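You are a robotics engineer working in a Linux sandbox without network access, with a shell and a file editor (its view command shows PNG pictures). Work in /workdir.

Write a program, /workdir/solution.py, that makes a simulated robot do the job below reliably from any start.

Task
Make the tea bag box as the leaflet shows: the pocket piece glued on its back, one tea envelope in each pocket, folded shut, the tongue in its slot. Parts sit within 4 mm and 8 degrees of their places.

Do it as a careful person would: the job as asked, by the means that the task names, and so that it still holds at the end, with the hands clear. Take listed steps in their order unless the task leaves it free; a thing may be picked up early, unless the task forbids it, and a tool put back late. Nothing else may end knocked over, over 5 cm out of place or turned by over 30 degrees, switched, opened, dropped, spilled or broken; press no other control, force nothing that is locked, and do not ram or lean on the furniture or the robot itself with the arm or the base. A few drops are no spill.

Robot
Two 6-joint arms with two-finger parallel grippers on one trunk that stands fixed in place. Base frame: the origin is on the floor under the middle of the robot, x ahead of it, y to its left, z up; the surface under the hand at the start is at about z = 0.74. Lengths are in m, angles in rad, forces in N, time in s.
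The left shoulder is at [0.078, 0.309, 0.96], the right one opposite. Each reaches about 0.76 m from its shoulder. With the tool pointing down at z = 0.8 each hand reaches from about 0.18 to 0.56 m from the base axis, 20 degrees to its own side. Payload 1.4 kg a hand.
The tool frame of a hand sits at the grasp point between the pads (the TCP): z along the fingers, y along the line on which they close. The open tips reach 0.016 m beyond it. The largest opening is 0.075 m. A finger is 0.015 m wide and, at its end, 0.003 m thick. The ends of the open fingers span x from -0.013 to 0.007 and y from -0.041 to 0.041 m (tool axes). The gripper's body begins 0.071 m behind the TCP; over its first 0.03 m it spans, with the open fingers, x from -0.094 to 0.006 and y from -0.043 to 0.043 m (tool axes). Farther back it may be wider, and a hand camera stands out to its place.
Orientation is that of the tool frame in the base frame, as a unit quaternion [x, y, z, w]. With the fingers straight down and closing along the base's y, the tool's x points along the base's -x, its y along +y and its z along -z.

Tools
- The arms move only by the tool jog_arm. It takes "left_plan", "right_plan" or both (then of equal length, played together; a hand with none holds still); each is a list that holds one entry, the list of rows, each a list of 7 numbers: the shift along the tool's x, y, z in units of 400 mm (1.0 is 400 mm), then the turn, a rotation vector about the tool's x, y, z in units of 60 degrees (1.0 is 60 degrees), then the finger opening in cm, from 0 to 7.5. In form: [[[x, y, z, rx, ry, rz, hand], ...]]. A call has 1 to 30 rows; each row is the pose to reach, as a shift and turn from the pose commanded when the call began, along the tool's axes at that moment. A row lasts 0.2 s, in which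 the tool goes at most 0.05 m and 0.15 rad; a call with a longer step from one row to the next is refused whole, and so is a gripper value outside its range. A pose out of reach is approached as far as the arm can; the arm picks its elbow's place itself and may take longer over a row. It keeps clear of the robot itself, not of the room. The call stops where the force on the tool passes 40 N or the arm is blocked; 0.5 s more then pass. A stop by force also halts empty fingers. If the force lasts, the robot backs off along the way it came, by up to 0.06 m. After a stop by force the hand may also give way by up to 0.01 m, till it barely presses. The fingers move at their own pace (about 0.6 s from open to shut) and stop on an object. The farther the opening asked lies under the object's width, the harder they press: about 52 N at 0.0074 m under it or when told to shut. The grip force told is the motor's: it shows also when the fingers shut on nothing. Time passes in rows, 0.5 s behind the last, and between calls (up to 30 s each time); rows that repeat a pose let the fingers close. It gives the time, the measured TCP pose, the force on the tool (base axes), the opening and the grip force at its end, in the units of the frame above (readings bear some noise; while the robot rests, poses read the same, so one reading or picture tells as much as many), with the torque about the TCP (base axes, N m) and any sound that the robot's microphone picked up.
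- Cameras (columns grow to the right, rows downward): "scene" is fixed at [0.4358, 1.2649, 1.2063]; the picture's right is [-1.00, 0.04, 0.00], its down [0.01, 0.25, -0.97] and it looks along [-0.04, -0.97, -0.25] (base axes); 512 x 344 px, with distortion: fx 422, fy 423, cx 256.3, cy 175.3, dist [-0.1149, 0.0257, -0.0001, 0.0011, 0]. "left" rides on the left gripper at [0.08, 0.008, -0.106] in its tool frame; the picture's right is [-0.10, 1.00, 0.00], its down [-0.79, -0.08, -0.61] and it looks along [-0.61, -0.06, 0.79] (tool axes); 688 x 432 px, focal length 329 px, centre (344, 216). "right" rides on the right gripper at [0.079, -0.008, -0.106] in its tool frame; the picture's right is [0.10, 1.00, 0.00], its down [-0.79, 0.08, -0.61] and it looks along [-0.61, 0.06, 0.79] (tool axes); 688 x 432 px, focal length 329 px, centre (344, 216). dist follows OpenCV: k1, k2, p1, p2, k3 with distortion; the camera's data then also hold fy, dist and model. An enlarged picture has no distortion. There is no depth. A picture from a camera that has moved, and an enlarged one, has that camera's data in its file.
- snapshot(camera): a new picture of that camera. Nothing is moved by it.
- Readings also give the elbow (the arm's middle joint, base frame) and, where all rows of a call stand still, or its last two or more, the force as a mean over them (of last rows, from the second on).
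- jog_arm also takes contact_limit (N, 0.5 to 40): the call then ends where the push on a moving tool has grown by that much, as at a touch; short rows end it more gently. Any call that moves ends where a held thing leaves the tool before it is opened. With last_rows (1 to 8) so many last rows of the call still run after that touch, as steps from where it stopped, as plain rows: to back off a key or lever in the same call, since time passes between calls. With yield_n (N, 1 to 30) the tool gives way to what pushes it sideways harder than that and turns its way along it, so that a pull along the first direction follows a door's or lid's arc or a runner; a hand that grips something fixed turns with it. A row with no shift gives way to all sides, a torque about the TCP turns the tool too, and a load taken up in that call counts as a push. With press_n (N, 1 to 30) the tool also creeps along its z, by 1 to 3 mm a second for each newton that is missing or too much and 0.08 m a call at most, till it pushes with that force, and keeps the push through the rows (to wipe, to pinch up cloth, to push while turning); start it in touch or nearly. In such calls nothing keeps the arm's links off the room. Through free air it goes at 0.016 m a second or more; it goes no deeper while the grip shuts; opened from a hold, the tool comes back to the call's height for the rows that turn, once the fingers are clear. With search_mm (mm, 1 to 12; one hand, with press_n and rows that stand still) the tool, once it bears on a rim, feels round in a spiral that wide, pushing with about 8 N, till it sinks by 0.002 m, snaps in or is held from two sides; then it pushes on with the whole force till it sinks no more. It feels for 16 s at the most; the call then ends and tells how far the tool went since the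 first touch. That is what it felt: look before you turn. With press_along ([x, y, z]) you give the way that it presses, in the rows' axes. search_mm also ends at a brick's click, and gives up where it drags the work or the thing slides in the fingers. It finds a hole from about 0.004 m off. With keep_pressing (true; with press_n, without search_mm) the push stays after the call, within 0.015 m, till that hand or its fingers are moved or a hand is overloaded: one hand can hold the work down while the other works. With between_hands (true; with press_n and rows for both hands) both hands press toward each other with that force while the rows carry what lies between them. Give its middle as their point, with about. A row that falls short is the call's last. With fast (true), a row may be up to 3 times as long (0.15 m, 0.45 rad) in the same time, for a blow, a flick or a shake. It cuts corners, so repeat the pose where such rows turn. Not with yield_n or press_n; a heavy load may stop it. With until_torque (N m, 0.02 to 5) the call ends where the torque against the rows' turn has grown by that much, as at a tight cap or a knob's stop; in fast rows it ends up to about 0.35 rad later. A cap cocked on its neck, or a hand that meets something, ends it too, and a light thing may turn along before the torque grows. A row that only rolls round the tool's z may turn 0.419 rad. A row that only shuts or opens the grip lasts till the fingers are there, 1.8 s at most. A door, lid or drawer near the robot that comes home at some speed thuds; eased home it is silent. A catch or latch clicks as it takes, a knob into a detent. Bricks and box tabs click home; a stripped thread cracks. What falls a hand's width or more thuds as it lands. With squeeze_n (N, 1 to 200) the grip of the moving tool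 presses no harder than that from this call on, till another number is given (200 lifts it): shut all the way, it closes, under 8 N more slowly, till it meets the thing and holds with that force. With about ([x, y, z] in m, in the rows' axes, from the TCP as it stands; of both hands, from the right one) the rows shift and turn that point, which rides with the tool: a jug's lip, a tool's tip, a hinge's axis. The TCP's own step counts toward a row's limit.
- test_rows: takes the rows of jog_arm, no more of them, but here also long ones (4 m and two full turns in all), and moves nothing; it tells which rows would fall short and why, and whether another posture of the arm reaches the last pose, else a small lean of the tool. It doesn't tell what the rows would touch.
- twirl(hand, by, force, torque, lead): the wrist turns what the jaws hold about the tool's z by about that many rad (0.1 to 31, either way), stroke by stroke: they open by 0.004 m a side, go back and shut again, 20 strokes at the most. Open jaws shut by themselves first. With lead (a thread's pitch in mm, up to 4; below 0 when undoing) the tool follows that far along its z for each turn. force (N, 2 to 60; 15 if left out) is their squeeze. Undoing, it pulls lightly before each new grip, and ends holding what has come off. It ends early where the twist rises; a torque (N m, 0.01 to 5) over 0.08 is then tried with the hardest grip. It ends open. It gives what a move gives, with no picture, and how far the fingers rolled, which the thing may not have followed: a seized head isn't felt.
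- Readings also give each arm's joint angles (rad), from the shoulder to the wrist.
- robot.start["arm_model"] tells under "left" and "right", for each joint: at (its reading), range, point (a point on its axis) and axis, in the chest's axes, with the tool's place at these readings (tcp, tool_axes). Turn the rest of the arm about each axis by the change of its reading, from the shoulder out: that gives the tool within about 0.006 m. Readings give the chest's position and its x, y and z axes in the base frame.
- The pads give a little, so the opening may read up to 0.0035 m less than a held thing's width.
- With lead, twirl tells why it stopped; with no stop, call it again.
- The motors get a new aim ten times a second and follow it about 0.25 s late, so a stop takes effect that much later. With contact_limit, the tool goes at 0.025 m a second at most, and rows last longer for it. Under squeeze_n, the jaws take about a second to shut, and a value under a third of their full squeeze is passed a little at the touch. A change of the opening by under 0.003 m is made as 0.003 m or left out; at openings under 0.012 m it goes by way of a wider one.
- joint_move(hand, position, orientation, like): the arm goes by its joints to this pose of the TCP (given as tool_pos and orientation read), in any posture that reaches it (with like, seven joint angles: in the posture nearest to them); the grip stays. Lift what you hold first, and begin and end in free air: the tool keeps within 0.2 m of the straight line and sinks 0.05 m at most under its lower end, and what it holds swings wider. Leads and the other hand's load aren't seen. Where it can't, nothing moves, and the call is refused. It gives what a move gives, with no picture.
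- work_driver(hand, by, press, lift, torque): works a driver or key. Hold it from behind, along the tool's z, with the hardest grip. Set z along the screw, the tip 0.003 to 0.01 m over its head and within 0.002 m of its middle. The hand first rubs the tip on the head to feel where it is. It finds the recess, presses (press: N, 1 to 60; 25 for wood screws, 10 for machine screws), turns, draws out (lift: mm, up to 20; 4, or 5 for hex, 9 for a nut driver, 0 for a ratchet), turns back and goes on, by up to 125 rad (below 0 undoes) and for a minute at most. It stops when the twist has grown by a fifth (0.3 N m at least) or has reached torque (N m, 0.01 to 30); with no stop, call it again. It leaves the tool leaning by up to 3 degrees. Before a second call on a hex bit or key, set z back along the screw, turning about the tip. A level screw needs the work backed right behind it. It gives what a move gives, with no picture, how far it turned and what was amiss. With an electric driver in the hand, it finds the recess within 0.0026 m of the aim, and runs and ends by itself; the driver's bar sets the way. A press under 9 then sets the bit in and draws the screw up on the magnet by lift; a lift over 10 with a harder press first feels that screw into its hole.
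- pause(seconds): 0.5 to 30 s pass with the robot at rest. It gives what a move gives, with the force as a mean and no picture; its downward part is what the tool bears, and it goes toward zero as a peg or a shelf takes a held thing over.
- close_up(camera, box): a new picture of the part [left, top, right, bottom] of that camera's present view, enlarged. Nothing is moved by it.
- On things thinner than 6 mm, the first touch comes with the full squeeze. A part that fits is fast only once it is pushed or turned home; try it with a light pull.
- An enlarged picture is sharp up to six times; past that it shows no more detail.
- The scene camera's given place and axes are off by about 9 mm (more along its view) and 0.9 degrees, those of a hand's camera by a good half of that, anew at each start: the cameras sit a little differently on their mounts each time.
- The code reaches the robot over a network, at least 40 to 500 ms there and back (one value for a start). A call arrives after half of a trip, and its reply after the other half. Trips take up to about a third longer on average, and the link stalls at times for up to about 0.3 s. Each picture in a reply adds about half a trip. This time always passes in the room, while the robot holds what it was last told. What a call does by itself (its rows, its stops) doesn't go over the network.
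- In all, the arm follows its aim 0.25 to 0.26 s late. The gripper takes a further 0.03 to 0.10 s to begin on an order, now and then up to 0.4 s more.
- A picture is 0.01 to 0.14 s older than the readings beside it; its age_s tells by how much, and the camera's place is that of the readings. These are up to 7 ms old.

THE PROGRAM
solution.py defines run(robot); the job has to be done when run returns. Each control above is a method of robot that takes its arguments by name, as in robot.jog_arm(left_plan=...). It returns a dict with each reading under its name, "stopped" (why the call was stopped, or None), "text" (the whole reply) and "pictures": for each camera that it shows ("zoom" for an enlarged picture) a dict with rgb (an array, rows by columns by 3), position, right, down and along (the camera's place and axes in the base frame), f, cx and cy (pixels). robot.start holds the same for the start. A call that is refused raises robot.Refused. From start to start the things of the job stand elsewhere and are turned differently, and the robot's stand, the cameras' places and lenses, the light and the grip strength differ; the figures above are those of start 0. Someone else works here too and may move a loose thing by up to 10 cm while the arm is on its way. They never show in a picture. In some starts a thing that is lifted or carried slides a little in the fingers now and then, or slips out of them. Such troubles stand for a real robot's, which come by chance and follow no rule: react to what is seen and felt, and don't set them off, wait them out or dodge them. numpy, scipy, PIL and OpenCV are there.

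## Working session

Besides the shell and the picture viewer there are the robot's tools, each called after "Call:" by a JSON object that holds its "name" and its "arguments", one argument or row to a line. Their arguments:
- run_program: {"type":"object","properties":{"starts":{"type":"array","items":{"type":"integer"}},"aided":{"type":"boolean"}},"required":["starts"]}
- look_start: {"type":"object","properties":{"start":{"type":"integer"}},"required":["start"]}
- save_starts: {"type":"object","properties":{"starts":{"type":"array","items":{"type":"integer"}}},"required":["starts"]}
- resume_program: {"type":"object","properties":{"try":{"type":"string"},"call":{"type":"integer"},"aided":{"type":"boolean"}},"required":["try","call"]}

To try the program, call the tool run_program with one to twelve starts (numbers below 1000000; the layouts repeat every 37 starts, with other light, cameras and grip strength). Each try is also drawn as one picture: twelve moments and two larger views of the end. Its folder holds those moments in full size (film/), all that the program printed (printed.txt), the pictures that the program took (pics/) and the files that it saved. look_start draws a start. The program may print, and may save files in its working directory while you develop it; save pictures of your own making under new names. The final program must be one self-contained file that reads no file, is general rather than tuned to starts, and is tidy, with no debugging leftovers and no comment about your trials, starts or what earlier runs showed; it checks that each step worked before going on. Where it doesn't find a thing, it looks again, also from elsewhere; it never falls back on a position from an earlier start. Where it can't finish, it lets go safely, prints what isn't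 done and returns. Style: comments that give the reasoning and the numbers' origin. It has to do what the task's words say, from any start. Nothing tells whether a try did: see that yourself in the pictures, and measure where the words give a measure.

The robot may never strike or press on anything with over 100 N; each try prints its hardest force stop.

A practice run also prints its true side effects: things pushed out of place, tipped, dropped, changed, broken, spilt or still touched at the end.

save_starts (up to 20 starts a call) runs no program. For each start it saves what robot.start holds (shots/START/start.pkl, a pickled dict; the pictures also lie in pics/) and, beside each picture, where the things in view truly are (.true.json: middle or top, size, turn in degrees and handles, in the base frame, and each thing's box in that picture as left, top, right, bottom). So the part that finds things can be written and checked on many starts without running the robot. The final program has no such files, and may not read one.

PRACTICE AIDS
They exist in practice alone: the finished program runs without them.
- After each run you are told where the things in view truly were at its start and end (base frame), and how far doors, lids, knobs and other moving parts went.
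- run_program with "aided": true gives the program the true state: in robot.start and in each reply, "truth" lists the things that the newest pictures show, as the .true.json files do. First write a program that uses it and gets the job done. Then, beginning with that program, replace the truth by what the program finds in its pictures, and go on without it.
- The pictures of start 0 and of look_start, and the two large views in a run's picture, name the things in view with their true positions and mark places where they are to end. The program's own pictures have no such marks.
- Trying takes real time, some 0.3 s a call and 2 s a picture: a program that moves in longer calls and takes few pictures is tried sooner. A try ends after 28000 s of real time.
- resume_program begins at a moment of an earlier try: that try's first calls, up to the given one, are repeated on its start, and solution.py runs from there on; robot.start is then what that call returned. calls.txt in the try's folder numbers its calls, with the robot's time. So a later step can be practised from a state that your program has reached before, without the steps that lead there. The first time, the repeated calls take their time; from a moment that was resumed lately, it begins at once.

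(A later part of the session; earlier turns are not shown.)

```bash
cd /workdir; cat src/i_box.py src/j_fill.py src/l_job.py; ls runs | tail -12
```

```text
# ------------------------------------------------------------------------------------------------
# Carrying the box by its pocket piece. No finger gets under a wing that lies flat, so each wing is
# first raised a little by tipping the box over that wing's crease. A crease keeps about 0.55 of
# what it is bent beyond 10 degrees.
# ------------------------------------------------------------------------------------------------
def tipped(pose, crease, degrees):
    """The box tipped over one of the back panel's two creases, which stays 1 mm over the table."""
    u, way = CREASES[crease]
    return pose.shifted(Z * 0.001) @ hinged(vec(u, 0, -CARD), way * degrees)


class Carrier(Gluer):
    @property
    def middle(self):
        """The y halfway between the two boards."""
        return (self.room.blocks["glue board"][0].p[1] + self.room.blocks["rack"][0].p[1]) / 2

    def places(self, ease=lambda pose: 1.0, yaws=((-180, 180),)):
        """Poses in which the box lies clear of everything else and that have about the greatest ease, for
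        some ranges of its heading. Each round of the search draws new poses round the best ones so far."""
        rng, footprint, everything = np.random.default_rng(1), dotted(BOX.folded(self.angles)), []

        def rated(draw):
            pose = Pose((*draw[:2], TABLE + CARD * MM), about(Z, draw[2]))
            clear = self.clear_of(pose @ footprint, ("box",)) / 0.012
            return min(clear, ease(pose), 1.5) if clear > 0 else clear - 10, draw, pose

        for low, high in yaws:
            low, high = (0.24, self.middle - 0.14, low), (0.5, self.middle + 0.14, high)
            found = [rated(draw) for draw in rng.uniform(low, high, (400, 3))]
            for spread in (1, 0.6, 0.35, 0.2):
                best = [draw for _, draw, _ in sorted(found, key=lambda entry: -entry[0])[:8]]
                found += [rated(draw) for draw in np.clip(rng.normal(best * 8, np.array((0.03, 0.03, 15)) * spread), low, high)]
            everything += found
        everything.sort(key=lambda entry: -entry[0])
        note("  places", everything[0][0])  # DEV
        return [pose for value, _, pose in everything if value > max(0.15, 0.75 * min(everything[0][0], 1.3))]

    def holds(self, poses, among=None, least=0.7):
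        """The pairs (hand, number of the grip) with which the box can be held in all of these poses."""
        def ease(arm, grip):
            return min(self.room.ease(arm, [p @ grip for p in poses[1:]], ("box", "table"), 0.075), self.grip_ease(arm, "box", poses[0], grip))

        among = among or [(hand, k) for hand in self.arms for k in range(len(TOP_GRIPS))]
        return [(hand, k) for hand, k in among if ease(self.arms[hand], TOP_GRIPS[k]) > least]

    def take_box_to(self, ways, regrip=True):
        """Take the box and stand it at the first pose of the first of these ways (lists of poses)
        that a hand can follow; if need be, it is put down and taken anew. Returns that way."""
        now = self.holds([self.where["box"]], least=0.8) or self.holds([self.where["box"]], least=0.2)
        if not now:
            raise Trouble("the box is out of reach")
        way, holds = next(((w, h) for w in ways for h in [self.holds(w, now)] if h), (None, None))
        if way is None:
            later = list({hold for w in ways[:60] for hold in self.holds(w)})
            if not later or not regrip:
                raise Trouble("there is no place for the box")
            self.set_down(self.take_box_to([[p] for p in self.places() if self.holds([p], later, 1)], False)[0])
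            return self.take_box_to(ways, False)
        arm, grip = self.arms[holds[0][0]], TOP_GRIPS[holds[0][1]]
        note("  box", holds, way[0])  # DEV
        self.park(self.room.other(arm))
        self.take(arm, "box", [grip])
        self.carry_box(way[0])
        return way

    def carry_box(self, pose):
        arm = self.arms[self.held["box"][0]]
        self.room.travel(arm, self.tool_for("box", pose.shifted(Z * 0.02)), step=0.02)
        self.check_held("box")
        arm.creep(self.tool_for("box", pose.shifted(Z * 0.001)), step=0.01)

    def set_down(self, pose):
        arm = self.arms[self.held["box"][0]]
        self.let_go("box", pose)
        self.sight(self.look(arm), "box")

    def tip_box(self, pose, crease, degrees):
        arm = self.arms[self.held["box"][0]]
        path = [self.tool_for("box", tipped(pose, crease, a)) for a in np.linspace(0, degrees, 9)]
        arm.go(*path, step=0.008)
        note("  tipped", tr(*HING, "envelope"), arm.force)  # DEV
        self.robot.pause(seconds=2)
        arm.go(*path[::-1], step=0.008)
        self.angles[crease] = max(self.angles[crease], 0.55 * (degrees - 10))
        self.pictured.pop("box", None)

    def measure_creases(self, view, slack=5):
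        pose, angles, share = locate_box([view], self.where["box"], self.angles, UNMOVED, slack)
        note("  creases", share, pose, angles, tr(*HING))  # DEV
        if share < 0.5:
            raise Trouble("the box is not to be made out")
        self.angles = angles
        self.put("box", pose)


# ------------------------------------------------------------------------------------------------
# Steps 3 to 5: an envelope goes into each pocket.
# ------------------------------------------------------------------------------------------------
# In the rack an envelope is taken by its side edges from the label's side. Held so, the fingers would
# reach under it, so it is laid down and taken again at its tail, by the fingers' lowest corner.
RACK_GRIPS = [grip_at(vec(-3, 0, 9), vec(-22, 0, 0), 180, pitch - 90) for pitch in (40, 35, 30, 25, 18, 10)]
TAIL_GRIP = grip_at(TOE, vec(-30, 0, -2.2), 0, 36)
FLAT_GRIPS = [grip_at(TOE, vec(-8 if yaw == 0 else 8, 0, -2.2), yaw, pitch) for pitch in (10, 25, 0) for yaw in (0, 180)]


def entering(pocket, u, lift, dip):
    """An envelope's pose in the box's frame: the lower edge of its nose at u, lift (mm) over the
    pocket's floor, and its nose down by dip degrees."""
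    R = about(Y, dip)
    return Pose(vec(u, 0, LEDGES[pocket][1] + lift) - R @ vec(34, 0, -2.5), R)


def way_in(pocket):
    """Aslant onto the ledge before the pocket's mouth, which forgives 3 mm along the way, and along the
    floor, until the fingers are 2 mm from the side walls."""
    mouth = MOUTHS[pocket]
    return [entering(pocket, mouth - 12, 6.8, 9), entering(pocket, mouth + 2, -0.5, 9),
            entering(pocket, mouth + 6, 0, 7), entering(pocket, (9, 10.5, 13)[pocket], 0.8, 5)]


class Filler(Carrier):
    def filling_ease(self, box):
        return self.room.ease(self.right, [box @ way_in(k)[i] @ TAIL_GRIP for k in (0, 2) for i in (0, -1)], ("box", "table"), 0.075)

    def present_box(self):
        """Leave the box with its mouths toward the right hand and its top wing raised by about 12 degrees."""
        tilt = 0 if self.angles[TOP] > 8 else 32
        if not tilt and self.filling_ease(self.where["box"]) > 0.4:
            return
        places = sorted(self.places(self.filling_ease, [(0, 110)]),
                        key=lambda p: np.linalg.norm(p.p[:2] - (0.34, self.middle)) + abs(p.yaw - 70) / 600)
        pose = self.take_box_to([[p, tipped(p, TOP, tilt)] for p in places])[0]
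        arm = self.arms[self.held["box"][0]]
        if tilt:
            self.tip_box(pose, TOP, tilt)
        self.set_down(pose)
        self.measure_creases(self.close_look(arm, "box"))
        self.park(self.left)

    def fill(self, name):
        if name not in self.held:
            self.present_box()
        self.lay_ready(name, (self.where["box"] @ vec(-60, -110, 0))[:2], self.right, [TAIL_GRIP], RACK_GRIPS, FLAT_GRIPS)
        self.present_box()
        self.take(self.right, name, [TAIL_GRIP])
        self.check_held(name)
        self.insert(name)

    def over_roof(self, view, name):
        """Whether an envelope's colour shows on its pocket's roof, beside the notch."""
        pocket = ORDER.index(name)
        roof = np.array([vec(MOUTHS[pocket] + 3.5, side * v, ROOFS[pocket]) for v in range(20, 25) for side in (-1, 1)])
        share = sample(view.mask(name), view.pixels(self.where["box"] @ roof), 0).mean()
        note("  roof", name, share)  # DEV
        return share > 0.5

    def insert(self, name):
        """The side walls leave the envelope 3 mm on either side, so it is lined up while it is over them."""
        arm, pocket = self.right, ORDER.index(name)
        way, held = way_in(pocket), self.held[name][1]
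        self.hover(name, "box", lambda: self.where["box"] @ way[0], (((37 - LEDGES[pocket][1]) * MM, 0.0013), (0.0, 0.002)))
        note(tr("envelope", "box"))  # DEV
        if np.linalg.norm(self.held[name][1].minus(held)[3:]) > 0.2:
            raise Trouble(f"the {name} envelope has turned in the fingers")
        for pose in way:
            arm.creep(self.tool_for(name, self.where["box"] @ pose), step=0.003)
        # The box is light and may have been pushed along.
        for _ in range(3):
            view = self.look(arm)
            self.sight(self.past(view, name), "box")
            depth = (self.where["box"].inv() @ arm.pose @ self.held[name][1] @ vec(34, 0, 0))[0] / MM - MOUTHS[pocket]
            note("  depth", depth, tr("envelope", "box"))  # DEV
            if depth > 6:
                break
            arm.creep(self.tool_for(name, self.where["box"] @ way[-1]), step=0.003)
        if depth <= 6 or self.over_roof(view, name):
            arm.creep(*(self.tool_for(name, self.where["box"] @ pose) for pose in way[::-1]), step=0.008)
            raise Trouble(f"the {name} envelope has not gone into its pocket")
        self.let_go(name, None)
        note(tr("envelope", "box"))  # DEV


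# ------------------------------------------------------------------------------------------------
# The job. Each step starts from what is known of the things, so after some trouble the hands back off,
# the things are looked for anew, and the step is simply taken again.
# ------------------------------------------------------------------------------------------------
class Job(Folder):
    def steps(self):
        """What each step does, the things that it needs, and the step."""
        return [("find the things", [], self.survey),
                ("lay the pocket piece ready", ["box", "piece"], self.lay_piece),
                ("spread the glue", ["box", "bottle"], self.glue),
                ("set the pocket piece on the back", ["box", "piece"], self.place_piece),
                *((f"put the {name} envelope in", ["box", name], lambda name=name: self.fill(name)) for name in ORDER),
                ("slide the envelopes home", ["box"], self.seat_envelopes),
                ("fold the box shut", ["box"], self.shut)]

    def back_off(self):
        """Forget what has slipped out, and take both hands up and away from what they were at."""
        for arm in self.arms.values():
            arm.rest()
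            for name in [name for name, (hand, _) in self.held.items() if hand == arm.hand]:
                if arm.width < HANDLING[name][2] - 0.006:
                    del self.held[name]
                    arm.load = np.zeros((0, 3))
            if not len(arm.load) and arm.width > 0.002 and arm.squeeze > 1.5:
                arm.fingers(7.5)
            arm.goal, arm.trim = arm.pose, np.zeros(6)
            ways = [arm.goal.shifted(Z * 0.04), arm.goal @ back(0.04)]
            for away in ways if len(arm.load) else ways[::-1]:
                if arm.goal.p[2] < 0.9 and arm.room(away) > 0:
                    arm.go(away, step=0.008)
                    break

    def recover(self, names):
        self.back_off()
        self.angles[:TONGUE] = np.minimum(self.angles[:TONGUE], SPRUNG)
        if "box" in self.held:
            arm, pose = self.arms[self.held["box"][0]], self.arms[self.held["box"][0]].pose @ self.held["box"][1]
            places = sorted(self.places(), key=lambda p: np.linalg.norm(p.minus(pose) * (1, 1, 1, 0, 0, 0.1)))
            pose = first_good(places, lambda p: self.room.ease(arm, [self.tool_for("box", p)], ("table",)), "set the box down")
            self.carry_box(pose)
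            self.set_down(pose)
        free = [arm for arm in self.arms.values() if not len(arm.load)]
        for arm in free:
            self.park(arm)
        self.find([name for name in names if name not in self.held], free)
        for arm in free:
            self.park(arm)

    def finish(self):
        """Whatever is still held is lowered until it rests and let go, and both hands are taken clear."""
        def release(name):
            arm = self.arms[self.held[name][0]]
            height = (arm.pose @ arm.load)[:, 2].min() - TABLE
            arm.go(arm.goal.shifted(Z * -height), step=0.005, contact_limit=6)
            self.let_go(name, None)

        for action, *arguments in [(self.back_off,), *((release, name) for name in self.held), (self.park, self.left), (self.park, self.right)]:
            with contextlib.suppress(Trouble, self.robot.Refused, KeyError):
                action(*arguments)

    def work(self, first=0):
        steps = self.steps()
        for k, (what, needs, step) in list(enumerate(steps))[first:]:
            for attempt in range(5):
                try:
                    if attempt:
                        self.recover(needs)
                    step()
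                    note("DONE", what, tr("box", "piece", "envelope", "glue")); ck(self, f"s{k + 1}")  # DEV
                    if k == 3 and TOPVIEW: topview(self)  # DEV
                    break
                except (Trouble, self.robot.Refused) as trouble:
                    note("TROUBLE", what, trouble, tr(*HING, "piece", "envelope", "glue"), traceback.format_exc().split("\n")[-6:-2])  # DEV
                    print(f"Trying to {what}: {trouble}.")
                    if k == 8 and attempt: return  # DEV
            else:
                print("Not done: " + "; ".join(what for what, _, _ in steps[k:]) + ".")
                break
        else:
            print("The box is made.")
        self.finish()


DEBUG = False; TOPVIEW = True  # DEV
068_start3
068_start4
069_start0
070_start1
071_start1
072_start1
073_start2
073_start3
073_start4
073_start5
073_start6
073_start7
```

View /tmp/m.png

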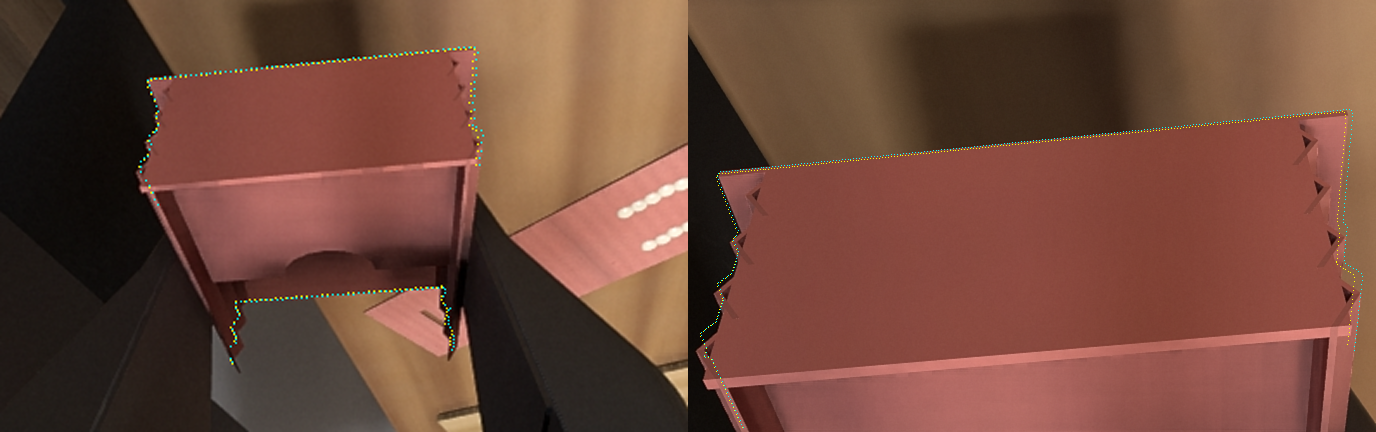

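```bash
cd /workdir; ls shots | head -30 | tr '\n' ' '; python3 - <<'E'
import json,glob
for s in range(20):
    fs=glob.glob(f'shots/{s}/**/*.true.json',recursive=True)
    d={}
    for f in fs:
        T=json.load(open(f)); T=T['things'] if isinstance(T,dict) else T
        for t in T:
            if 'size' in t: d[t['name']]=[round(x*1000) for x in t['size']]
    print(s,{k:v for k,v in d.items() if any(w in k for w in('piece','box','green'))})
E
grep -h 'shut on piece\|shut on box' runs/073*/out.txt | cut -c1-90; cat t53.py; cat dev0.py
```

```text
0 1 10 11 12 13 14 15 16 17 18 19 2 3 37 38 39 4 40 41 42 5 6 7 8 9 0 {'tea bag box': [80, 92, 2], 'pleated pocket piece': [78, 89, 36]}
1 {'tea bag box': [80, 92, 2], 'pleated pocket piece': [78, 89, 36]}
2 {'tea bag box': [80, 92, 2], 'pleated pocket piece': [78, 89, 36]}
3 {'tea bag box': [80, 92, 2], 'pleated pocket piece': [78, 89, 36]}
4 {'tea bag box': [80, 92, 2], 'pleated pocket piece': [78, 89, 36]}
5 {'tea bag box': [80, 92, 2], 'pleated pocket piece': [78, 89, 36]}
6 {'tea bag box': [80, 92, 2], 'pleated pocket piece': [78, 89, 36]}
7 {'tea bag box': [80, 92, 2], 'pleated pocket piece': [78, 89, 36]}
8 {'tea bag box': [80, 92, 2], 'pleated pocket piece': [78, 89, 36]}
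9 {'tea bag box': [80, 92, 2], 'pleated pocket piece': [78, 89, 36]}
10 {'tea bag box': [80, 92, 2], 'pleated pocket piece': [78, 89, 36]}
11 {'tea bag box': [80, 92, 2], 'pleated pocket piece': [78, 89, 36]}
12 {'tea bag box': [80, 92, 2], 'pleated pocket piece': [78, 89, 36]}
13 {'tea bag box': [80, 92, 2], 'pleated pocket piece': [78, 89, 36]}
14 {'tea bag box': [80, 92, 2], 'pleated pocket piece': [78, 89, 36]}
15 {'tea bag box': [80, 92, 2], 'pleated pocket piece': [78, 89, 36]}
16 {'tea bag box': [80, 92, 2], 'pleated pocket piece': [78, 89, 36]}
17 {'tea bag box': [80, 92, 2], 'pleated pocket piece': [78, 89, 36]}
18 {'tea bag box': [80, 92, 2], 'pleated pocket piece': [78, 89, 36]}
19 {'tea bag box': [80, 92, 2], 'pleated pocket piece': [78, 89, 36]}
#146 t212   shut on piece 0.0678 6.7 [-1.8 -0.8 0.2]
#283 t360   shut on piece 0.0678 6.8 [-0.6 0.2 1.8]
#338 t424   shut on box 0.0674 8.9 [-1.4 1.2 2.5]
#672 t823   shut on box 0.0676 7.8 [ 0.4 -0.3 -0.6]
#161 t240   shut on piece 0.0676 8.3 [ 0.2 0.4 -0.2]
#311 t438   shut on piece 0.0676 8.7 [ 1.7 -1.2 0.2]
#378 t528   shut on box 0.0676 10.9 [0.6 0.7 3.7]
#721 t1006   shut on box 0.0676 9.1 [-0.7 0.1 1.5]
#136 t202   shut on piece 0.0676 9.6 [-0.5 0.2 0.3]
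#270 t339   shut on piece 0.0676 11.0 [-1.4 0.1 2.9]
#342 t405   shut on box 0.0676 9.4 [-3.7 1. 0.4]
#152 t229   shut on piece 0.0676 8.9 [-0.8 -0.8 0.2]
#279 t385   shut on piece 0.0642 7.4 [0. 0.4 0.4]
#333 t458   shut on box 0.0642 8.0 [-0.9 0.9 0.2]
#788 t1021   shut on box 0.0643 7.8 [-0.8 0.5 1.3]
#172 t227   shut on piece 0.0678 7.9 [ 0.3 -0.6 0.2]
#407 t453   shut on piece 0.0673 7.0 [0. 0.9 0.3]
#543 t599   shut on box 0.0675 7.1 [ 2.3 -3.1 1. ]
#916 t1010   shut on box 0.0673 7.5 [-0.1 -0.4 -0.6]
#148 t230   shut on piece 0.0676 8.4 [-0.2 1.1 1.2]
#278 t381   shut on piece 0.0676 8.0 [-0.7 0.6 1.9]
#342 t456   shut on box 0.0676 9.5 [-0.6 -2.2 3. ]
exec(open('dev0.py').read())
def tp(v,name):
    T=v.truth; T=T['things'] if isinstance(T,dict) else T
    return [t for t in T if t['name'].endswith(name)][0]
ims=[]
for run,ns in(('073_start5',(283,284)),):
    V=views(run,ns); v,z=V[ns[0]],V[ns[1]]; cam=v.arm.mount(); t=tp(v,'piece')
    true=v.arm.pose.inv()@Pose(t['centre'],about(Z,t['yaw']-90))@Pose(vec(0,0,-17.8)); print('true',true)
    prior=Pose(vec(-6.4,0,24.8),PLACING_GRIPS[1].inv().R); print(PLACING_GRIPS[0].inv(),PLACING_GRIPS[1].inv())
    prior=Pose(vec(-6.4,0,24.8),true.R)
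    h,s=locate_held(v,[(PIECE,PIECE.points,'card')],prior); print(h,s)
    bad=Pose(vec(-11.2,-1.2,32.6),turn(np.radians([-179.1,-.5,14.3])))
    for view in (v,z):
        img=view.rgb.copy()
        for P,col in((bad,(255,255,0)),(h,(0,255,255))):
            for p in view.outline(PIECE,P@PIECE.points,cam)[2]: cv2.circle(img,tuple(np.round(p).astype(int)),0,col,-1)
        ims.append(img if view is z else cv2.resize(img[80:330,150:548],(688,432),interpolation=cv2.INTER_CUBIC))
show(ims,2)
# offline helpers
import pickle,json,glob,sys,os
OFFLINE=1
for f in sorted(glob.glob('/workdir/src/[a-y]_*.py')): exec(compile(open(f).read(),f,'exec'),globals())
_cwd=os.getcwd(); os.chdir('/tmp'); exec(open('/workdir/devkit.py').read()); os.chdir(_cwd)
def note(*a): print(*[(' '.join(str(x).split()) if isinstance(x,np.ndarray) else round(float(x),4) if isinstance(x,(float,np.floating)) else x) for x in a])
class Fake:
    def __init__(s,st): s.start=st
def truth(s):
    T={}
    for f in glob.glob(f'/workdir/shots/{s}/pics/*.true.json'):
        d=json.load(open(f)); d=d['things'] if isinstance(d,dict) else d
        for t in d: T[t['name']+str(np.round(t['centre'][0],2)) if 'envelope' in t['name'] else t['name']]=t
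    return T
def pic(f):
    c=json.load(open(f[:-4]+'.json')); c['rgb']=cv2.imread(f)[...,::-1].copy(); return c
def rundir(r): return glob.glob(f'/workdir/runs/{r}*')[0]
def views(r,only=None):
    "call number -> View, with the arm as it was then"
    d=rundir(r); lg=pickle.load(open(d+'/log.pkl','rb')); out={}
    files=sorted((f for f in glob.glob(d+'/pics/*.png') if f.endswith(('left.png','right.png','zoom.png')) and '/000_' not in f),key=lambda f:int(os.path.basename(f).split('_')[0]))
    poss=np.array([json.load(open(f[:-4]+'.json'))['position'] for f in files]); k=0; last=None
    for v in lg['views']:
        d=np.linalg.norm(poss-v['pos'],axis=1); d[:k]+=1e-6; k=int(np.argmin(d)); f=files[k]; k+=1
        def make(v=v,f=f,whole=None):
            a=Arm.__new__(Arm); a.chain=Chain(lg['model'],v['hand']); vars(a).update(dec(v["arm"])); w=View(a,pic(f),whole); w.truth=v['truth']; w.file=f; return w
        if not v.get('zoom'): last=make
        if only and v['n'] not in only: continue
        out[v['n']]=make(whole=last() if v.get('zoom') else None)
    return out
def job_at(r,tag): return restore(globals().get('Job',Bench),None,pickle.load(open(rundir(r)+f'/ck_{tag}.pkl','rb')))
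def draw(view,shape,points,img=None,col=(0,255,255)):
    img=view.rgb.copy() if img is None else img
    for p in view.outline(shape,points,view.camera)[2]: cv2.circle(img,tuple(np.round(p).astype(int)),0,col,-1)
    return img
def show(imgs,cols=2,scale=1):
    imgs=[cv2.resize(i,None,fx=scale,fy=scale,interpolation=cv2.INTER_AREA if scale<1 else cv2.INTER_CUBIC) for i in imgs]
    while len(imgs)%cols: imgs.append(imgs[0]*0)
    cv2.imwrite('/tmp/m.png',np.vstack([np.hstack(imgs[i:i+cols]) for i in range(0,len(imgs),cols)])[...,::-1])
def fake(s):
    "a job whose things are where they truly are at start s"
    st=pickle.load(open(f'/workdir/shots/{s}/start.pkl','rb')); T=truth(s); job=Job(Fake(st))
    def P(t,z,R=np.eye(3),d=0): return Pose((*t['centre'][:2],z),about(Z,t['yaw']+d)@R)
    job.put('box',P(T['tea bag box'],.7415,d=-90))
    g=T['glue board']; G=P(g,.74,d=90); r=T['sachet board']; K=P(r,.74,d=90)
    job.put('piece',G@Pose(vec(-57.6+18,0,52.5),about(Z,180)@UPRIGHT)); job.put('bottle',Pose(G@vec(85,0,20)))
    for n,u in(('green',90),('purple',0),('yellow',-90)): job.put(n,K@Pose(vec(u,0,42),about(Z,180)@UPRIGHT))
    job.note_boards(); return job
```

```bash
cd /workdir; ls runs/073_start5; python3 - <<'E'
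import pickle
lg=pickle.load(open('runs/073_start5/log.pkl','rb'))['log']
for n,name,kw,r in lg:
    if (148<=n<=175 or 274<=n<=283) and 'left_width' in r:
        print(n,name,{k:v for k,v in kw.items() if 'plan' not in k},[ (k[0],len(v[0]),v[0][-1][-1]) for k,v in kw.items() if 'plan' in k],r['left_width'],r['left_gripper_force'],r['left_force'],r['stopped'])
E
sed -n '/^#1[3-9][0-9] /p' runs/073_start5/out.txt | cut -c1-170 | head -20
```

```text
calls.txt
ck_s1.pkl
ck_s2.pkl
ck_s3.pkl
ck_s4.pkl
ck_s5.pkl
ck_s6.pkl
ck_s7.pkl
ck_s8.pkl
film
film.png
log.pkl
out.txt
pics
printed.txt
solution.py
148 jog_arm {} [('l', 2, 7.5)] 0.075 0.1 [-0.6, -0.2, 1.0] None
149 jog_arm {} [('l', 2, 7.5)] 0.075 0.1 [-0.5, 0.0, 1.1] None
150 jog_arm {} [('l', 2, 7.5)] 0.075 0.0 [-1.0, 0.9, 1.0] None
151 jog_arm {'squeeze_n': 8} [('l', 2, 0.0)] 0.0676 8.5 [-0.5, 0.6, 0.1] None
152 jog_arm {'squeeze_n': 8} [('l', 2, 0.0)] 0.0676 8.9 [-0.8, -0.8, 0.2] None
153 jog_arm {} [('l', 4, 0.0)] 0.0676 8.2 [0.4, -0.9, -1.3] None
154 jog_arm {} [('l', 24, 0.0)] 0.0676 8.5 [-1.5, 1.6, 1.1] None
155 pause {'seconds': 0.5} [] 0.0676 9.0 [0.5, 0.5, 0.5] None
157 jog_arm {} [('l', 9, 0.0)] 0.0676 8.8 [-1.6, 0.1, 2.0] None
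158 jog_arm {} [('l', 2, 7.5)] 0.0746 0.2 [-0.8, 0.8, 0.5] None
159 jog_arm {} [('l', 6, 7.5)] 0.0746 0.0 [-0.1, 1.1, -1.1] None
160 pause {'seconds': 0.5} [] 0.0746 0.0 [0.3, 0.0, -1.2] None
162 jog_arm {} [('l', 20, 7.5)] 0.0746 0.0 [-0.8, 0.5, 0.2] None
163 pause {'seconds': 0.5} [] 0.0746 0.0 [-0.5, -0.2, 1.5] None
164 pause {'seconds': 0.5} [] 0.0746 0.0 [-0.3, -0.8, 0.7] None
166 jog_arm {} [('l', 3, 7.5)] 0.0746 0.0 [-1.4, -0.5, 0.5] None
167 jog_arm {} [('l', 1, 7.5)] 0.0746 0.1 [-3.1, -0.3, 0.0] None
168 jog_arm {} [('l', 1, 7.5)] 0.0746 0.0 [-2.1, 0.8, 0.0] None
169 jog_arm {} [('l', 1, 7.5)] 0.0746 0.1 [0.0, 0.7, 0.9] None
170 jog_arm {} [('l', 1, 7.5)] 0.0746 0.1 [2.8, 0.0, -0.9] None
171 jog_arm {} [('l', 1, 7.5)] 0.0746 0.1 [-1.0, 0.7, -0.3] None
172 pause {'seconds': 0.5} [] 0.0746 0.1 [-0.8, 0.1, 0.1] None
174 jog_arm {} [('l', 2, 7.5)] 0.0746 0.0 [-3.1, 0.1, 0.4] None
175 jog_arm {} [('l', 2, 7.5)] 0.0746 0.1 [-3.3, -0.2, 0.0] None
274 jog_arm {} [('l', 2, 7.5)] 0.0745 0.1 [0.9, 1.1, 1.1] None
275 jog_arm {} [('l', 2, 7.5)] 0.0745 0.1 [0.5, 0.1, 1.3] None
276 jog_arm {} [('l', 2, 7.5)] 0.0745 0.0 [0.5, 0.5, 1.1] None
277 jog_arm {'squeeze_n': 8} [('l', 2, 0.0)] 0.0647 21.7 [-0.5, 1.0, 0.1] None
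278 jog_arm {'squeeze_n': 8} [('l', 2, 0.0)] 0.0642 7.8 [-1.3, 0.7, 0.5] None
279 jog_arm {'squeeze_n': 8} [('l', 2, 0.0)] 0.0642 7.4 [0.0, 0.4, 0.4] None
280 jog_arm {} [('l', 4, 0.0)] 0.0642 8.1 [0.2, -0.4, -1.3] None
281 jog_arm {} [('l', 7, 0.0)] 0.0642 7.6 [0.4, -0.2, -1.3] None
282 pause {'seconds': 0.5} [] 0.0642 8.2 [-0.3, 0.7, -2.4] None
#130 t205   ease take the piece 1.4426
#133 t208   sight piece 0.866 ([414.8 277.8 790.9] mm, [-124.     8.2  123.9] deg) [-0.08 -1.12 0.07]
#143 t219   sight piece 0.9452 ([417.1 276.8 789.8] mm, [-124.2    6.9  124.6] deg) [ 2.36 -1. -1.06]
#146 t221   sight piece 0.9298 ([417.  276.3 789.5] mm, [-124.1    6.7  124.7] deg) [-0.1 -0.5 -0.3]
#152 t229   shut on piece 0.0676 8.9 [-0.8 -0.8 0.2]
#153 t230   ease lay the piece down 1.5656
#153 t230   lay ([290.2 173.4 740. ] mm, [ 0.   0.  78.3] deg) 5
#156 t238   held piece 0.9872 ([-21.2  -0.3  20.3] mm, [-164.4   -0.2  -72.6] deg) [-0.79 -0.27 -1.53] [ 0.08 -2.95 0.24]
#161 t246   sight piece 1.0 ([289.1 172.8 740.4] mm, [-0.  -0.  78.5] deg) [-1.1 -0.63 0.36]
#161 t246 DONE lay the pocket piece ready box=[425.  23. 741.]/-64.0/0 piece=[289. 172. 758.]/168.0/0 envelope=[ 514. -203.  782.]/-80.0/90 envelope=[ 337. -236.  782.]/-
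#161 t246 == checkpoint s2
#161 t246   ease take the bottle 2.1898
#165 t253   sight bottle 0.7778 ([535.2 265.4 761.6] mm, [0.  0.1 0.3] deg) [-0.9 0.51 -0.16]
#173 t261   sight bottle 0.6769 ([535.  265.5 761.6] mm, [-0.1  0.1  0.5] deg) [-0.26 0.08 -0.01]
#178 t270   shut on bottle 0.0288 23.7 [0.2 0. 2.9]
#186 t278   held bottle 0.7233 ([42.2  0.1 72.2] mm, [   0.2 -150.7   -0. ] deg) [-0.3 0.05 1.41] [-0.06 -1.04 0.02]
#186 t278   sight hole 1.0 ([537.6 265.6 760.7] mm, [-0.   0.  -4.1] deg) [ 2.63 0.07 -0.95]
#190 t283   unmoved 0 0.9831
#190 t283   sight box 0.97 ([426.2  26.5 741. ] mm, [   0.2   -0.  -153.7] deg) [ 0.75 0.77 -0.47]
#198 t292   lift 0.8172
```

```bash
cd /workdir; cat > t54.py <<'E'
import pickle,glob,sys
for d in sorted(glob.glob('runs/0[3-9]*')):
    try: lg=pickle.load(open(d+'/log.pkl','rb'))['log']
    except Exception: continue
    last={'left':None,'right':None}; o=[]
    for i,(n,name,kw,r) in enumerate(lg):
        if name=='jog_arm' and 'squeeze_n' in kw:
            h='left' if 'left_plan' in kw else 'right'
            if 'squeeze_n' not in lg[i-1][2]:
                seq=[]; j=i
                while j<len(lg) and 'squeeze_n' in lg[j][2]: seq.append('%.1f/%.0f'%(lg[j][3][h+'_width']*1000,lg[j][3][h+'_gripper_force'])); j+=1
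                w=float(seq[-1].split('/')[0])
                if w>60: o.append(f"[{h[0]} {last[h]}>{kw['squeeze_n']} "+' '.join(seq)+']')
            last[h]=kw['squeeze_n']
    if o: print(d[5:],*o)
E
python3 t54.py | cut -c1-200 | tail -60
```

```text
030_start0 [l None>8 67.3/11 67.3/10]
045_start0 [l None>8 67.7/8 67.7/8]
047_start0 [r None>8 67.7/7 67.7/8]
048_start0 [l None>8 67.3/10 67.3/9]
052_start0 [l None>8 67.3/10 67.3/10]
054_start0 [l None>8 67.7/8 67.7/8]
056_start0 [l None>8 67.7/7 67.7/7] [l 15>8 67.7/7 67.7/7]
057_start0 [l None>8 67.7/8 67.7/8]
058_start0 [l None>8 67.3/9 67.3/10] [l 8>8 67.7/8 67.7/8] [l 8>8 67.3/10 67.3/10] [l 8>8 67.7/8 67.7/8] [l 8>8 67.7/11 67.7/10] [l 8>3 67.7/6] [l 3>8 67.7/8 67.7/7]
059_start17 [l None>8 67.8/10 67.8/9] [l 8>8 67.4/12 67.6/12] [l 8>8 67.7/10 67.7/10] [l 8>8 67.7/10 67.7/10] [l 8>8 67.4/12 67.4/12]
060_start7 [l None>8 67.6/9 67.6/8] [l 8>8 67.4/9 67.4/9] [l 8>8 67.4/9 67.4/9] [l 8>8 67.4/10 67.4/11] [l 8>8 67.4/9 67.4/9]
061_start7 [l None>8 67.4/10 67.4/9] [l 8>8 67.6/8 67.6/8] [l 8>8 67.9/8 67.9/8] [l 8>8 67.6/8 67.6/9] [l 8>8 67.4/9 67.4/9] [l 8>8 67.6/9 67.6/9]
062_start0 [l None>8 67.7/8 67.7/8] [r None>8 67.7/8 67.7/8] [l 8>8 67.3/10 67.3/10]
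068_start1 [l None>8 67.7/8 67.7/8] [l 15>8 67.7/8 67.7/8] [l 8>8 67.7/8 67.7/8] [l 8>8 67.5/11 67.5/10] [l 8>8 67.8/7 67.8/6] [r 5>8 67.4/10 67.4/11]
068_start2 [l None>8 67.8/7 67.8/8] [l 15>8 67.4/11 67.4/11] [l 8>8 67.6/8 67.6/8] [r 5>8 67.6/8 67.6/9]
068_start3 [l None>8 67.6/8 67.6/9]
068_start4 [l None>8 67.6/9 67.6/9] [l 15>8 67.9/8 67.9/7] [l 8>8 67.9/9 67.9/9]
070_start1 [l None>8 67.8/6 67.8/7] [r None>8 67.4/11 67.4/11]
073_start2 [l None>8 67.8/7 67.8/7] [l 28>8 67.8/6 67.8/7] [l 8>8 67.4/9 67.4/9] [l 8>8 67.6/8 67.6/8]
073_start3 [l None>8 67.6/8 67.6/8] [l 28>8 67.6/9 67.6/9] [l 8>8 67.6/11 67.6/11] [l 8>8 67.6/9 67.6/9]
073_start4 [l None>8 67.6/10 67.6/10] [l 28>8 67.6/12 67.6/11] [l 8>8 67.6/9 67.6/9]
073_start5 [l None>8 67.6/8 67.6/9] [l 28>8 64.7/22 64.2/8 64.2/7] [l 8>8 64.2/8 64.2/8] [l 8>8 64.3/8 64.3/8]
073_start6 [l None>8 67.8/8 67.8/8] [l 28>8 67.3/8 67.3/7] [l 8>8 67.5/7 67.5/7] [l 8>8 67.3/7 67.3/8]
073_start7 [l None>8 67.6/8 67.6/8] [l 28>8 67.6/8 67.6/8] [l 8>8 67.6/10 67.6/10]
```

```bash
cd /workdir; grep -h 'PIECE OFF' runs/*/out.txt -H | cut -c1-150; cat t48.py
```

```text
runs/056_start0/out.txt:#382 t489 PIECE OFFSET 0.9892 [-0.2 4.02 -0.65 4.26] box=[435.  30. 741.]/63.0/0 piece=[435.  32. 759.]/64.0/0
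runs/057_start0/out.txt:#420 t529 PIECE OFFSET 0.9892 [-0.7 4.65 -0.75 4.15] 
runs/059_start17/out.txt:#198 t276 PIECE OFFSET 0.85 cam [-92.18 15.38 205.01] u -0.7 yaw 0.0 [2.35 3.41]
runs/059_start17/out.txt:#245 t335 PIECE OFFSET 0.84 cam [-91.97 13.11 205.58] u 0.775 yaw 0.2387 [2.17 3.15]
runs/059_start17/out.txt:#292 t394 PIECE OFFSET 0.85 cam [-91.49 15.86 206.18] u -0.125 yaw 0.3342 [2.61 3.16]
runs/059_start17/out.txt:#337 t452 PIECE OFFSET 0.84 cam [-93.38 11.37 204.16] u -1.4 yaw 0.191 [2.78 4.02]
runs/060_start7/out.txt:#205 t319 PIECE OFFSET 0.81 cam [ -84.88 -125.49 139.62] u 1.275 yaw -1.0027 [8.13 3.2 ]
runs/060_start7/out.txt:#246 t373 PIECE OFFSET 0.81 cam [ -79.93 -124.96 144.41] u -1.1 yaw -2.0054 [0.19 0.26]
runs/060_start7/out.txt:#288 t429 PIECE OFFSET 0.8 cam [ -86.02 -124.87 141.01] u -2.4 yaw 0.0 [8.51 2.73]
runs/060_start7/out.txt:#331 t484 PIECE OFFSET 0.82 cam [ -81.07 -124.9 142.79] u -2.925 yaw -0.2387 [8.16 2.79]
runs/061_start7/out.txt:#538 t691 PIECE OFFSET 0.74 cam [ -79.33 -125.98 142.78] u -0.75 yaw 0.2865 [9.8 3.75]
runs/062_start0/out.txt:#385 t496 PIECE OFFSET 0.84 cam [-89.85 -4.18 206.96] u -0.375 yaw 0.2387 [6.21 3.5 ]
runs/068_start1/out.txt:#320 t532 PIECE OFFSET 0.82 cam [-28.7 -90.95 174.63] u -0.375 yaw 0.1432 [3.4 2.41]
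runs/068_start2/out.txt:#407 t499 PIECE OFFSET 0.83 cam [-89.86 4.14 208.15] u 1.075 yaw -0.4297 [8.82 8.7 ]
runs/068_start4/out.txt:#318 t384 PIECE OFFSET 0.82 cam [-93.4 9.88 197.88] u 1.125 yaw -0.3342 [4.85 6.24]
runs/073_start2/out.txt:#319 t399 PIECE OFFSET 0.84 cam [-91.63 5.36 207.32] u 0.55 yaw 0.0 [6.35 7.03]
runs/073_start3/out.txt:#350 t490 PIECE OFFSET 0.85 cam [-40.06 158.84 177.78] u 0.7 yaw 0.382 [2. 3.43]
runs/073_start4/out.txt:#306 t373 PIECE OFFSET 0.82 cam [-91.79 11.13 196.89] u -0.2 yaw 0.0 [6.02 7.5 ]
runs/073_start5/out.txt:#312 t430 PIECE OFFSET 0.84 cam [-100.62 -108.17 172.18] u 3.25 yaw 0.191 [5.4 3.86]
runs/073_start6/out.txt:#498 t555 PIECE OFFSET 0.83 cam [-129.8 -124.09 143.1 ] u -2.6 yaw -0.6685 [4.97 5.68]
runs/073_start7/out.txt:#315 t426 PIECE OFFSET 0.82 cam [ -79.67 -124.5 142.26] u -0.5 yaw -0.2865 [8.08 2.83]
exec(open('t47.py').read().split('for r,tag,g')[0])
for r,tag,g,n,res in C[:4]+[('068_start1','s4',292,313,-.375)]:
    job=job_at(r,tag)
    V=views(r,{g,g+1,n-1,n}); view,zoom=V[g],V[g+1]; h=fromload(zoom.arm); camera=view.arm.mount()
    x,sh=fit([(v,shape,'card',lambda x,shape=shape:(h.nudged(x)@shape.points,camera)) for v,shape in((view,PIECE),(zoom,PLATE))],[.002]*3+[.02]*3,ROUGH[1:]); held=h.nudged(x)
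    job.held['piece']=('left',held); vs=[job.past(V[k],'piece') for k in (n-1,n)]; a=V[n-1].arm
    b=job.where['box']
    b=locate(vs[:1],BLANK,'card',b,UNMOVED)[0]
    b,share=locate(vs,BLANK,'card',b,[0.003]*3+[0.015]*3,ROUGH[1:]); P=b.inv()@a.pose@held; print(r,P,share,'shift %.2f'%(res-P.p[0]/MM))
```

```bash
cd /workdir; grep -n 'gauge\|line up\|blank \|hover\|held piece\|PIECE OFF\|TROUBLE\|tipped\|creases' runs/073_start6/out.txt | sed -n 1,60p | cut -c1-230; python3 - <<'E'
import pickle,glob
for d in sorted(glob.glob('runs/0[67]*')):
    try: lg=pickle.load(open(d+'/log.pkl','rb'))['log']
    except Exception: continue
    o=[]
    for i,(n,name,kw,r) in enumerate(lg):
        if name=='jog_arm' and kw.get('squeeze_n')==5 and 'squeeze_n' not in lg[i+1][2]:
            h='left' if 'left_plan' in kw else 'right'; o.append('%.1f/%.0f'%(r[h+'_width']*1000,r[h+'_gripper_force']))
    if o: print(d[5:],*o)
E
```

```text
59:#177 t237   held piece 0.9752 ([-20.1  -0.7  19.5] mm, [-164.3   -0.3  -71.3] deg) [ 0.92 -0.68 -2.06] [ 0.7 -2.16 0.31]
103:#411 t457   held piece 0.8571 ([-3.8 -0.5 25.6] mm, [177.2   0.3 -28.2] deg) [-1.77 -0.5 1.68] [-0.49 -0.79 0.4 ]
104:#412 t457   gauge [0.8 0.81] [-0.32 0.01 0.5 ] [-0.06 -0.19 -0.03]
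107:#421 t470   hover 0.02 0.6891 [-0.63 -0.26 0.29]
109:#427 t475   blank 0.9758 [-0.53 -0.52 -1. ]
110:#427 t475   line up 0 [-0.39 -0.4 -1.52 -1.5 ] [-0.95 -0.21 10.9 ] [11.44 10.35 10.35 11.44]
112:#442 t494   blank 0.9919 [-2.26 0.13 -0.55]
113:#442 t494   line up 4 [2.67 2.67 2.36 2.36] [ 2.52 -0.04 9.08] [9.44 8.8 8.73 9.37]
115:#448 t500   blank 0.9918 [-0.03 0.01 0.03]
116:#448 t500   line up 5 [-0.6 -0.6 -0.84 -0.84] [-0.72 -0.67 7.27] [7.49 7.2 7.04 7.33]
118:#457 t512   blank 1.0 [0.02 0.17 0.48]
119:#457 t512   line up 8 [-0.21 -0.21 -0.44 -0.44] [-0.32 -0.09 7.54] [7.59 7.73 7.49 7.35]
121:#462 t516   blank 0.9762 [ 0.25 -0.06 -0. ]
122:#462 t516   line up 9 [-0.45 -0.45 -0.3 -0.3 ] [-0.38 -0.04 7.18] [7.09 7.03 7.27 7.33]
124:#467 t521   blank 0.9843 [-0.13 -0.04 -0.43]
125:#467 t521   line up 10 [-0.64 -0.64 -0.52 -0.52] [-0.58 -1.04 6.11] [6.15 6.15 6.07 6.07]
127:#473 t527   blank 1.0 [-0.07 -0.08 0.18]
128:#473 t527   line up 11 [0.72 0.72 0.74 0.74] [0.73 0.85 7.4 ] [7.42 7.33 7.38 7.47]
130:#481 t536   blank 0.992 [-0.32 0.06 -0.07]
131:#481 t536   line up 13 [0.49 0.49 0.26 0.26] [0.38 0.38 6.9 ] [6.91 6.77 6.88 7.02]
133:#486 t541   blank 0.9919 [ 0.61 -0.04 0.16]
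134:#486 t541   line up 14 [-1.06 -1.06 -0.9 -0.9 ] [-0.98 -0.26 7.21] [7.02 7.38 7.4 7.05]
136:#492 t547   blank 0.984 [ 0.3 0.13 -0.06]
137:#492 t547   line up 15 [-0.37 -0.37 -0.38 -0.38] [-0.38 0.86 7.17] [7.04 7.25 7.3 7.1 ]
141:#498 t555 PIECE OFFSET 0.83 cam [-129.8 -124.09 143.1 ] u -2.6 yaw -0.6685 [4.97 5.68]
152:#550 t612   tipped box=[319.  48. 766.]/159.0/28 envelope=[ 565. -205.  782.]/-85.0/90 envelope=[ 385. -220.  782.]/-85.0/90 envelope=[ 475. -212.  782.]/-85.0/90 bottom=-0.0 top=22.0 flap=5.8 tongue=0.0 front=-0.0 [-1.4 3. 1.
155:#559 t625   creases 0.9377 ([319.8  52.8 740.5] mm, [-0.4 -0.1 69.4] deg) [-0.3 1.07 9.34 2.1 -1.65] box=[321.  59. 741.]/160.0/0 bottom=0.5 front=0.5 top=8.4 flap=1.3 tongue=0.4
174:#645 t718   hover 0.0362 2.8231 [ 1.43 -2.43 -0.64]
177:#653 t724   hover 0.0362 1.5805 [-1.55 0.29 0.18]
180:#661 t731   hover 0.0 0.9754 [ 0.95 -0.2 0.41]
206:#772 t847   hover 0.0269 1.2153 [-0.02 -1.21 -1.79]
209:#781 t854   hover 0.0 0.4334 [ 0.41 -0.14 0.71]
233:#864 t947   hover 0.018 1.6308 [-1.61 -0.27 -2.18]
236:#872 t953   hover 0.018 0.7192 [ 0.51 -0.51 0.16]
239:#878 t958   hover 0.0 1.0842 [ 0.92 -0.56 -0.05]
257:#923 t1021   tipped box=[313. 106. 780.]/-176.0/57 envelope=[313. 114. 776.]/-176.0/57 envelope=[313. 121. 781.]/-176.0/57 envelope=[311. 129. 786.]/-176.0/56 bottom=56.0 top=7.8 front=1.1 flap=1.3 tongue=0.4 [ 0.3 -0.3 0.3]
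260:#935 t1042   creases 0.9377 ([315.2  77.1 741.5] mm, [-0.2 -0.6 94.3] deg) [25.81 1.06 7.65 1.3 -1.41] box=[316.  81. 741.]/-176.0/0 top=7.7 flap=1.2 tongue=0.4 bottom=26.1 front=0.8
267:#940 t1046   creases 0.9196 ([316.3  76.3 740.7] mm, [-0.2 -0.6 94. ] deg) [26.31 0.55 7.57 1.16 -2.93] box=[316.  81. 741.]/-176.0/0 top=7.7 flap=1.2 tongue=0.4 bottom=26.1 front=0.8
269:#958 t1063   creases 0.8877 ([313.8  79.4 739.5] mm, [-0.6 -0.5 94.5] deg) [26.09 1.45 7.19 1.68 -2.98] box=[316.  82. 741.]/-175.0/0 top=7.7 flap=1.2 tongue=0.4 bottom=26.1 front=0.8
271:#1008 t1112   creases 0.8961 ([316.3  78.2 740.6] mm, [-0.6 -0.6 94.1] deg) [92.82 87.88 7.72 1.77 -3.14] box=[316.  83. 741.]/-175.0/0 bottom=93.9 front=86.8 flap=1.2 tongue=0.4 top=7.7
274:#1022 t1126   creases 0.8429 ([315.   78.8 738.9] mm, [-0.6 -0.8 94.4] deg) [93.01 87.12 6.61 4.43 17.61] box=[316.  82. 741.]/-175.0/0 tongue=0.4 bottom=93.9 front=86.8 flap=1.2 top=7.7
280:#1123 t1222   creases 0.9598 ([314.2  76.5 738.7] mm, [-0.6 -0.8 94.2] deg) [ 92.85 87.31 11.19 -0.38 100. ] box=[315.  81. 741.]/-175.0/0 bottom=93.8 front=86.9 tongue=98.7 flap=0.9 top=10.2
318:#1229 t1307   creases 0.4865 ([314.9  62.5 736.6] mm, [-0.1 -1.2 94.1] deg) [ 91.64 86.88 50.1 53.67 100. ] box=[315.  81. 741.]/-176.0/0 bottom=93.9 front=86.8 tongue=98.7 flap=28.9 top=16.7
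319:#1229 t1307 TROUBLE fold the box shut the box is not to be made out box=[315.  81. 741.]/-176.0/0 piece=[314.  79. 759.]/-176.0/0 envelope=[315.  88. 745.]/-176.0/0 envelope=[315.  88. 754.]/-176.0/0 envelope=[313.  88. 763.]/
326:#1258 t1346   creases 0.6869 ([313.5  69.2 740.4] mm, [-0.   0.1 93.9] deg) [ 51.42 52.6 53.33 54. 100. ] box=[314.  74. 741.]/-176.0/0 tongue=98.7 flap=28.9 top=16.7 front=51.2 bottom=54.0
328:#1277 t1365   creases 0.8953 ([311.4  74.2 739.8] mm, [ 0.1 -0.5 93.8] deg) [ 54.93 49.88 56.92 54.03 100.22] box=[314.  76. 741.]/-176.0/0 top=12.8 flap=28.9 tongue=98.7 bottom=54.0 front=51.2
330:#1315 t1402   creases 0.4882 ([314.6  78.1 740.6] mm, [ 0.  -0.7 93.6] deg) [ 93.94 96.67 56.35 53.99 100.32] box=[315.  76. 741.]/-176.0/0 front=131.9 tongue=98.7 flap=28.9 bottom=12.5 top=14.4
331:#1315 t1402 TROUBLE fold the box shut the box is not to be made out box=[315.  76. 741.]/-176.0/0 piece=[314.  74. 759.]/-176.0/0 envelope=[315.  83. 745.]/-176.0/0 envelope=[315.  83. 754.]/-176.0/0 envelope=[313.  83. 763.]/
062_start0 55.8/6 55.4/7 55.8/9 55.4/6 55.8/6 55.4/7
068_start1 55.7/6 55.7/6 55.8/6 55.7/6 55.8/6 55.7/7
068_start2 55.6/5 55.4/8 55.6/8 55.6/5
068_start4 55.7/9 55.7/5 55.7/7 55.4/7 55.7/4
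073_start2 55.6/6 55.4/7 55.6/8 55.4/8 55.6/7 55.2/9
073_start3 55.5/8 55.5/8 55.5/8 55.5/8 55.5/8 55.5/8
073_start4 55.7/7 55.4/7 55.4/8
073_start5 55.6/9 55.5/8 55.4/9 55.7/9 55.4/9 55.6/10 55.5/7
073_start6 55.8/7 55.3/9 55.8/9 55.5/9 55.8/9 55.5/7
073_start7 55.7/9 55.4/9
```

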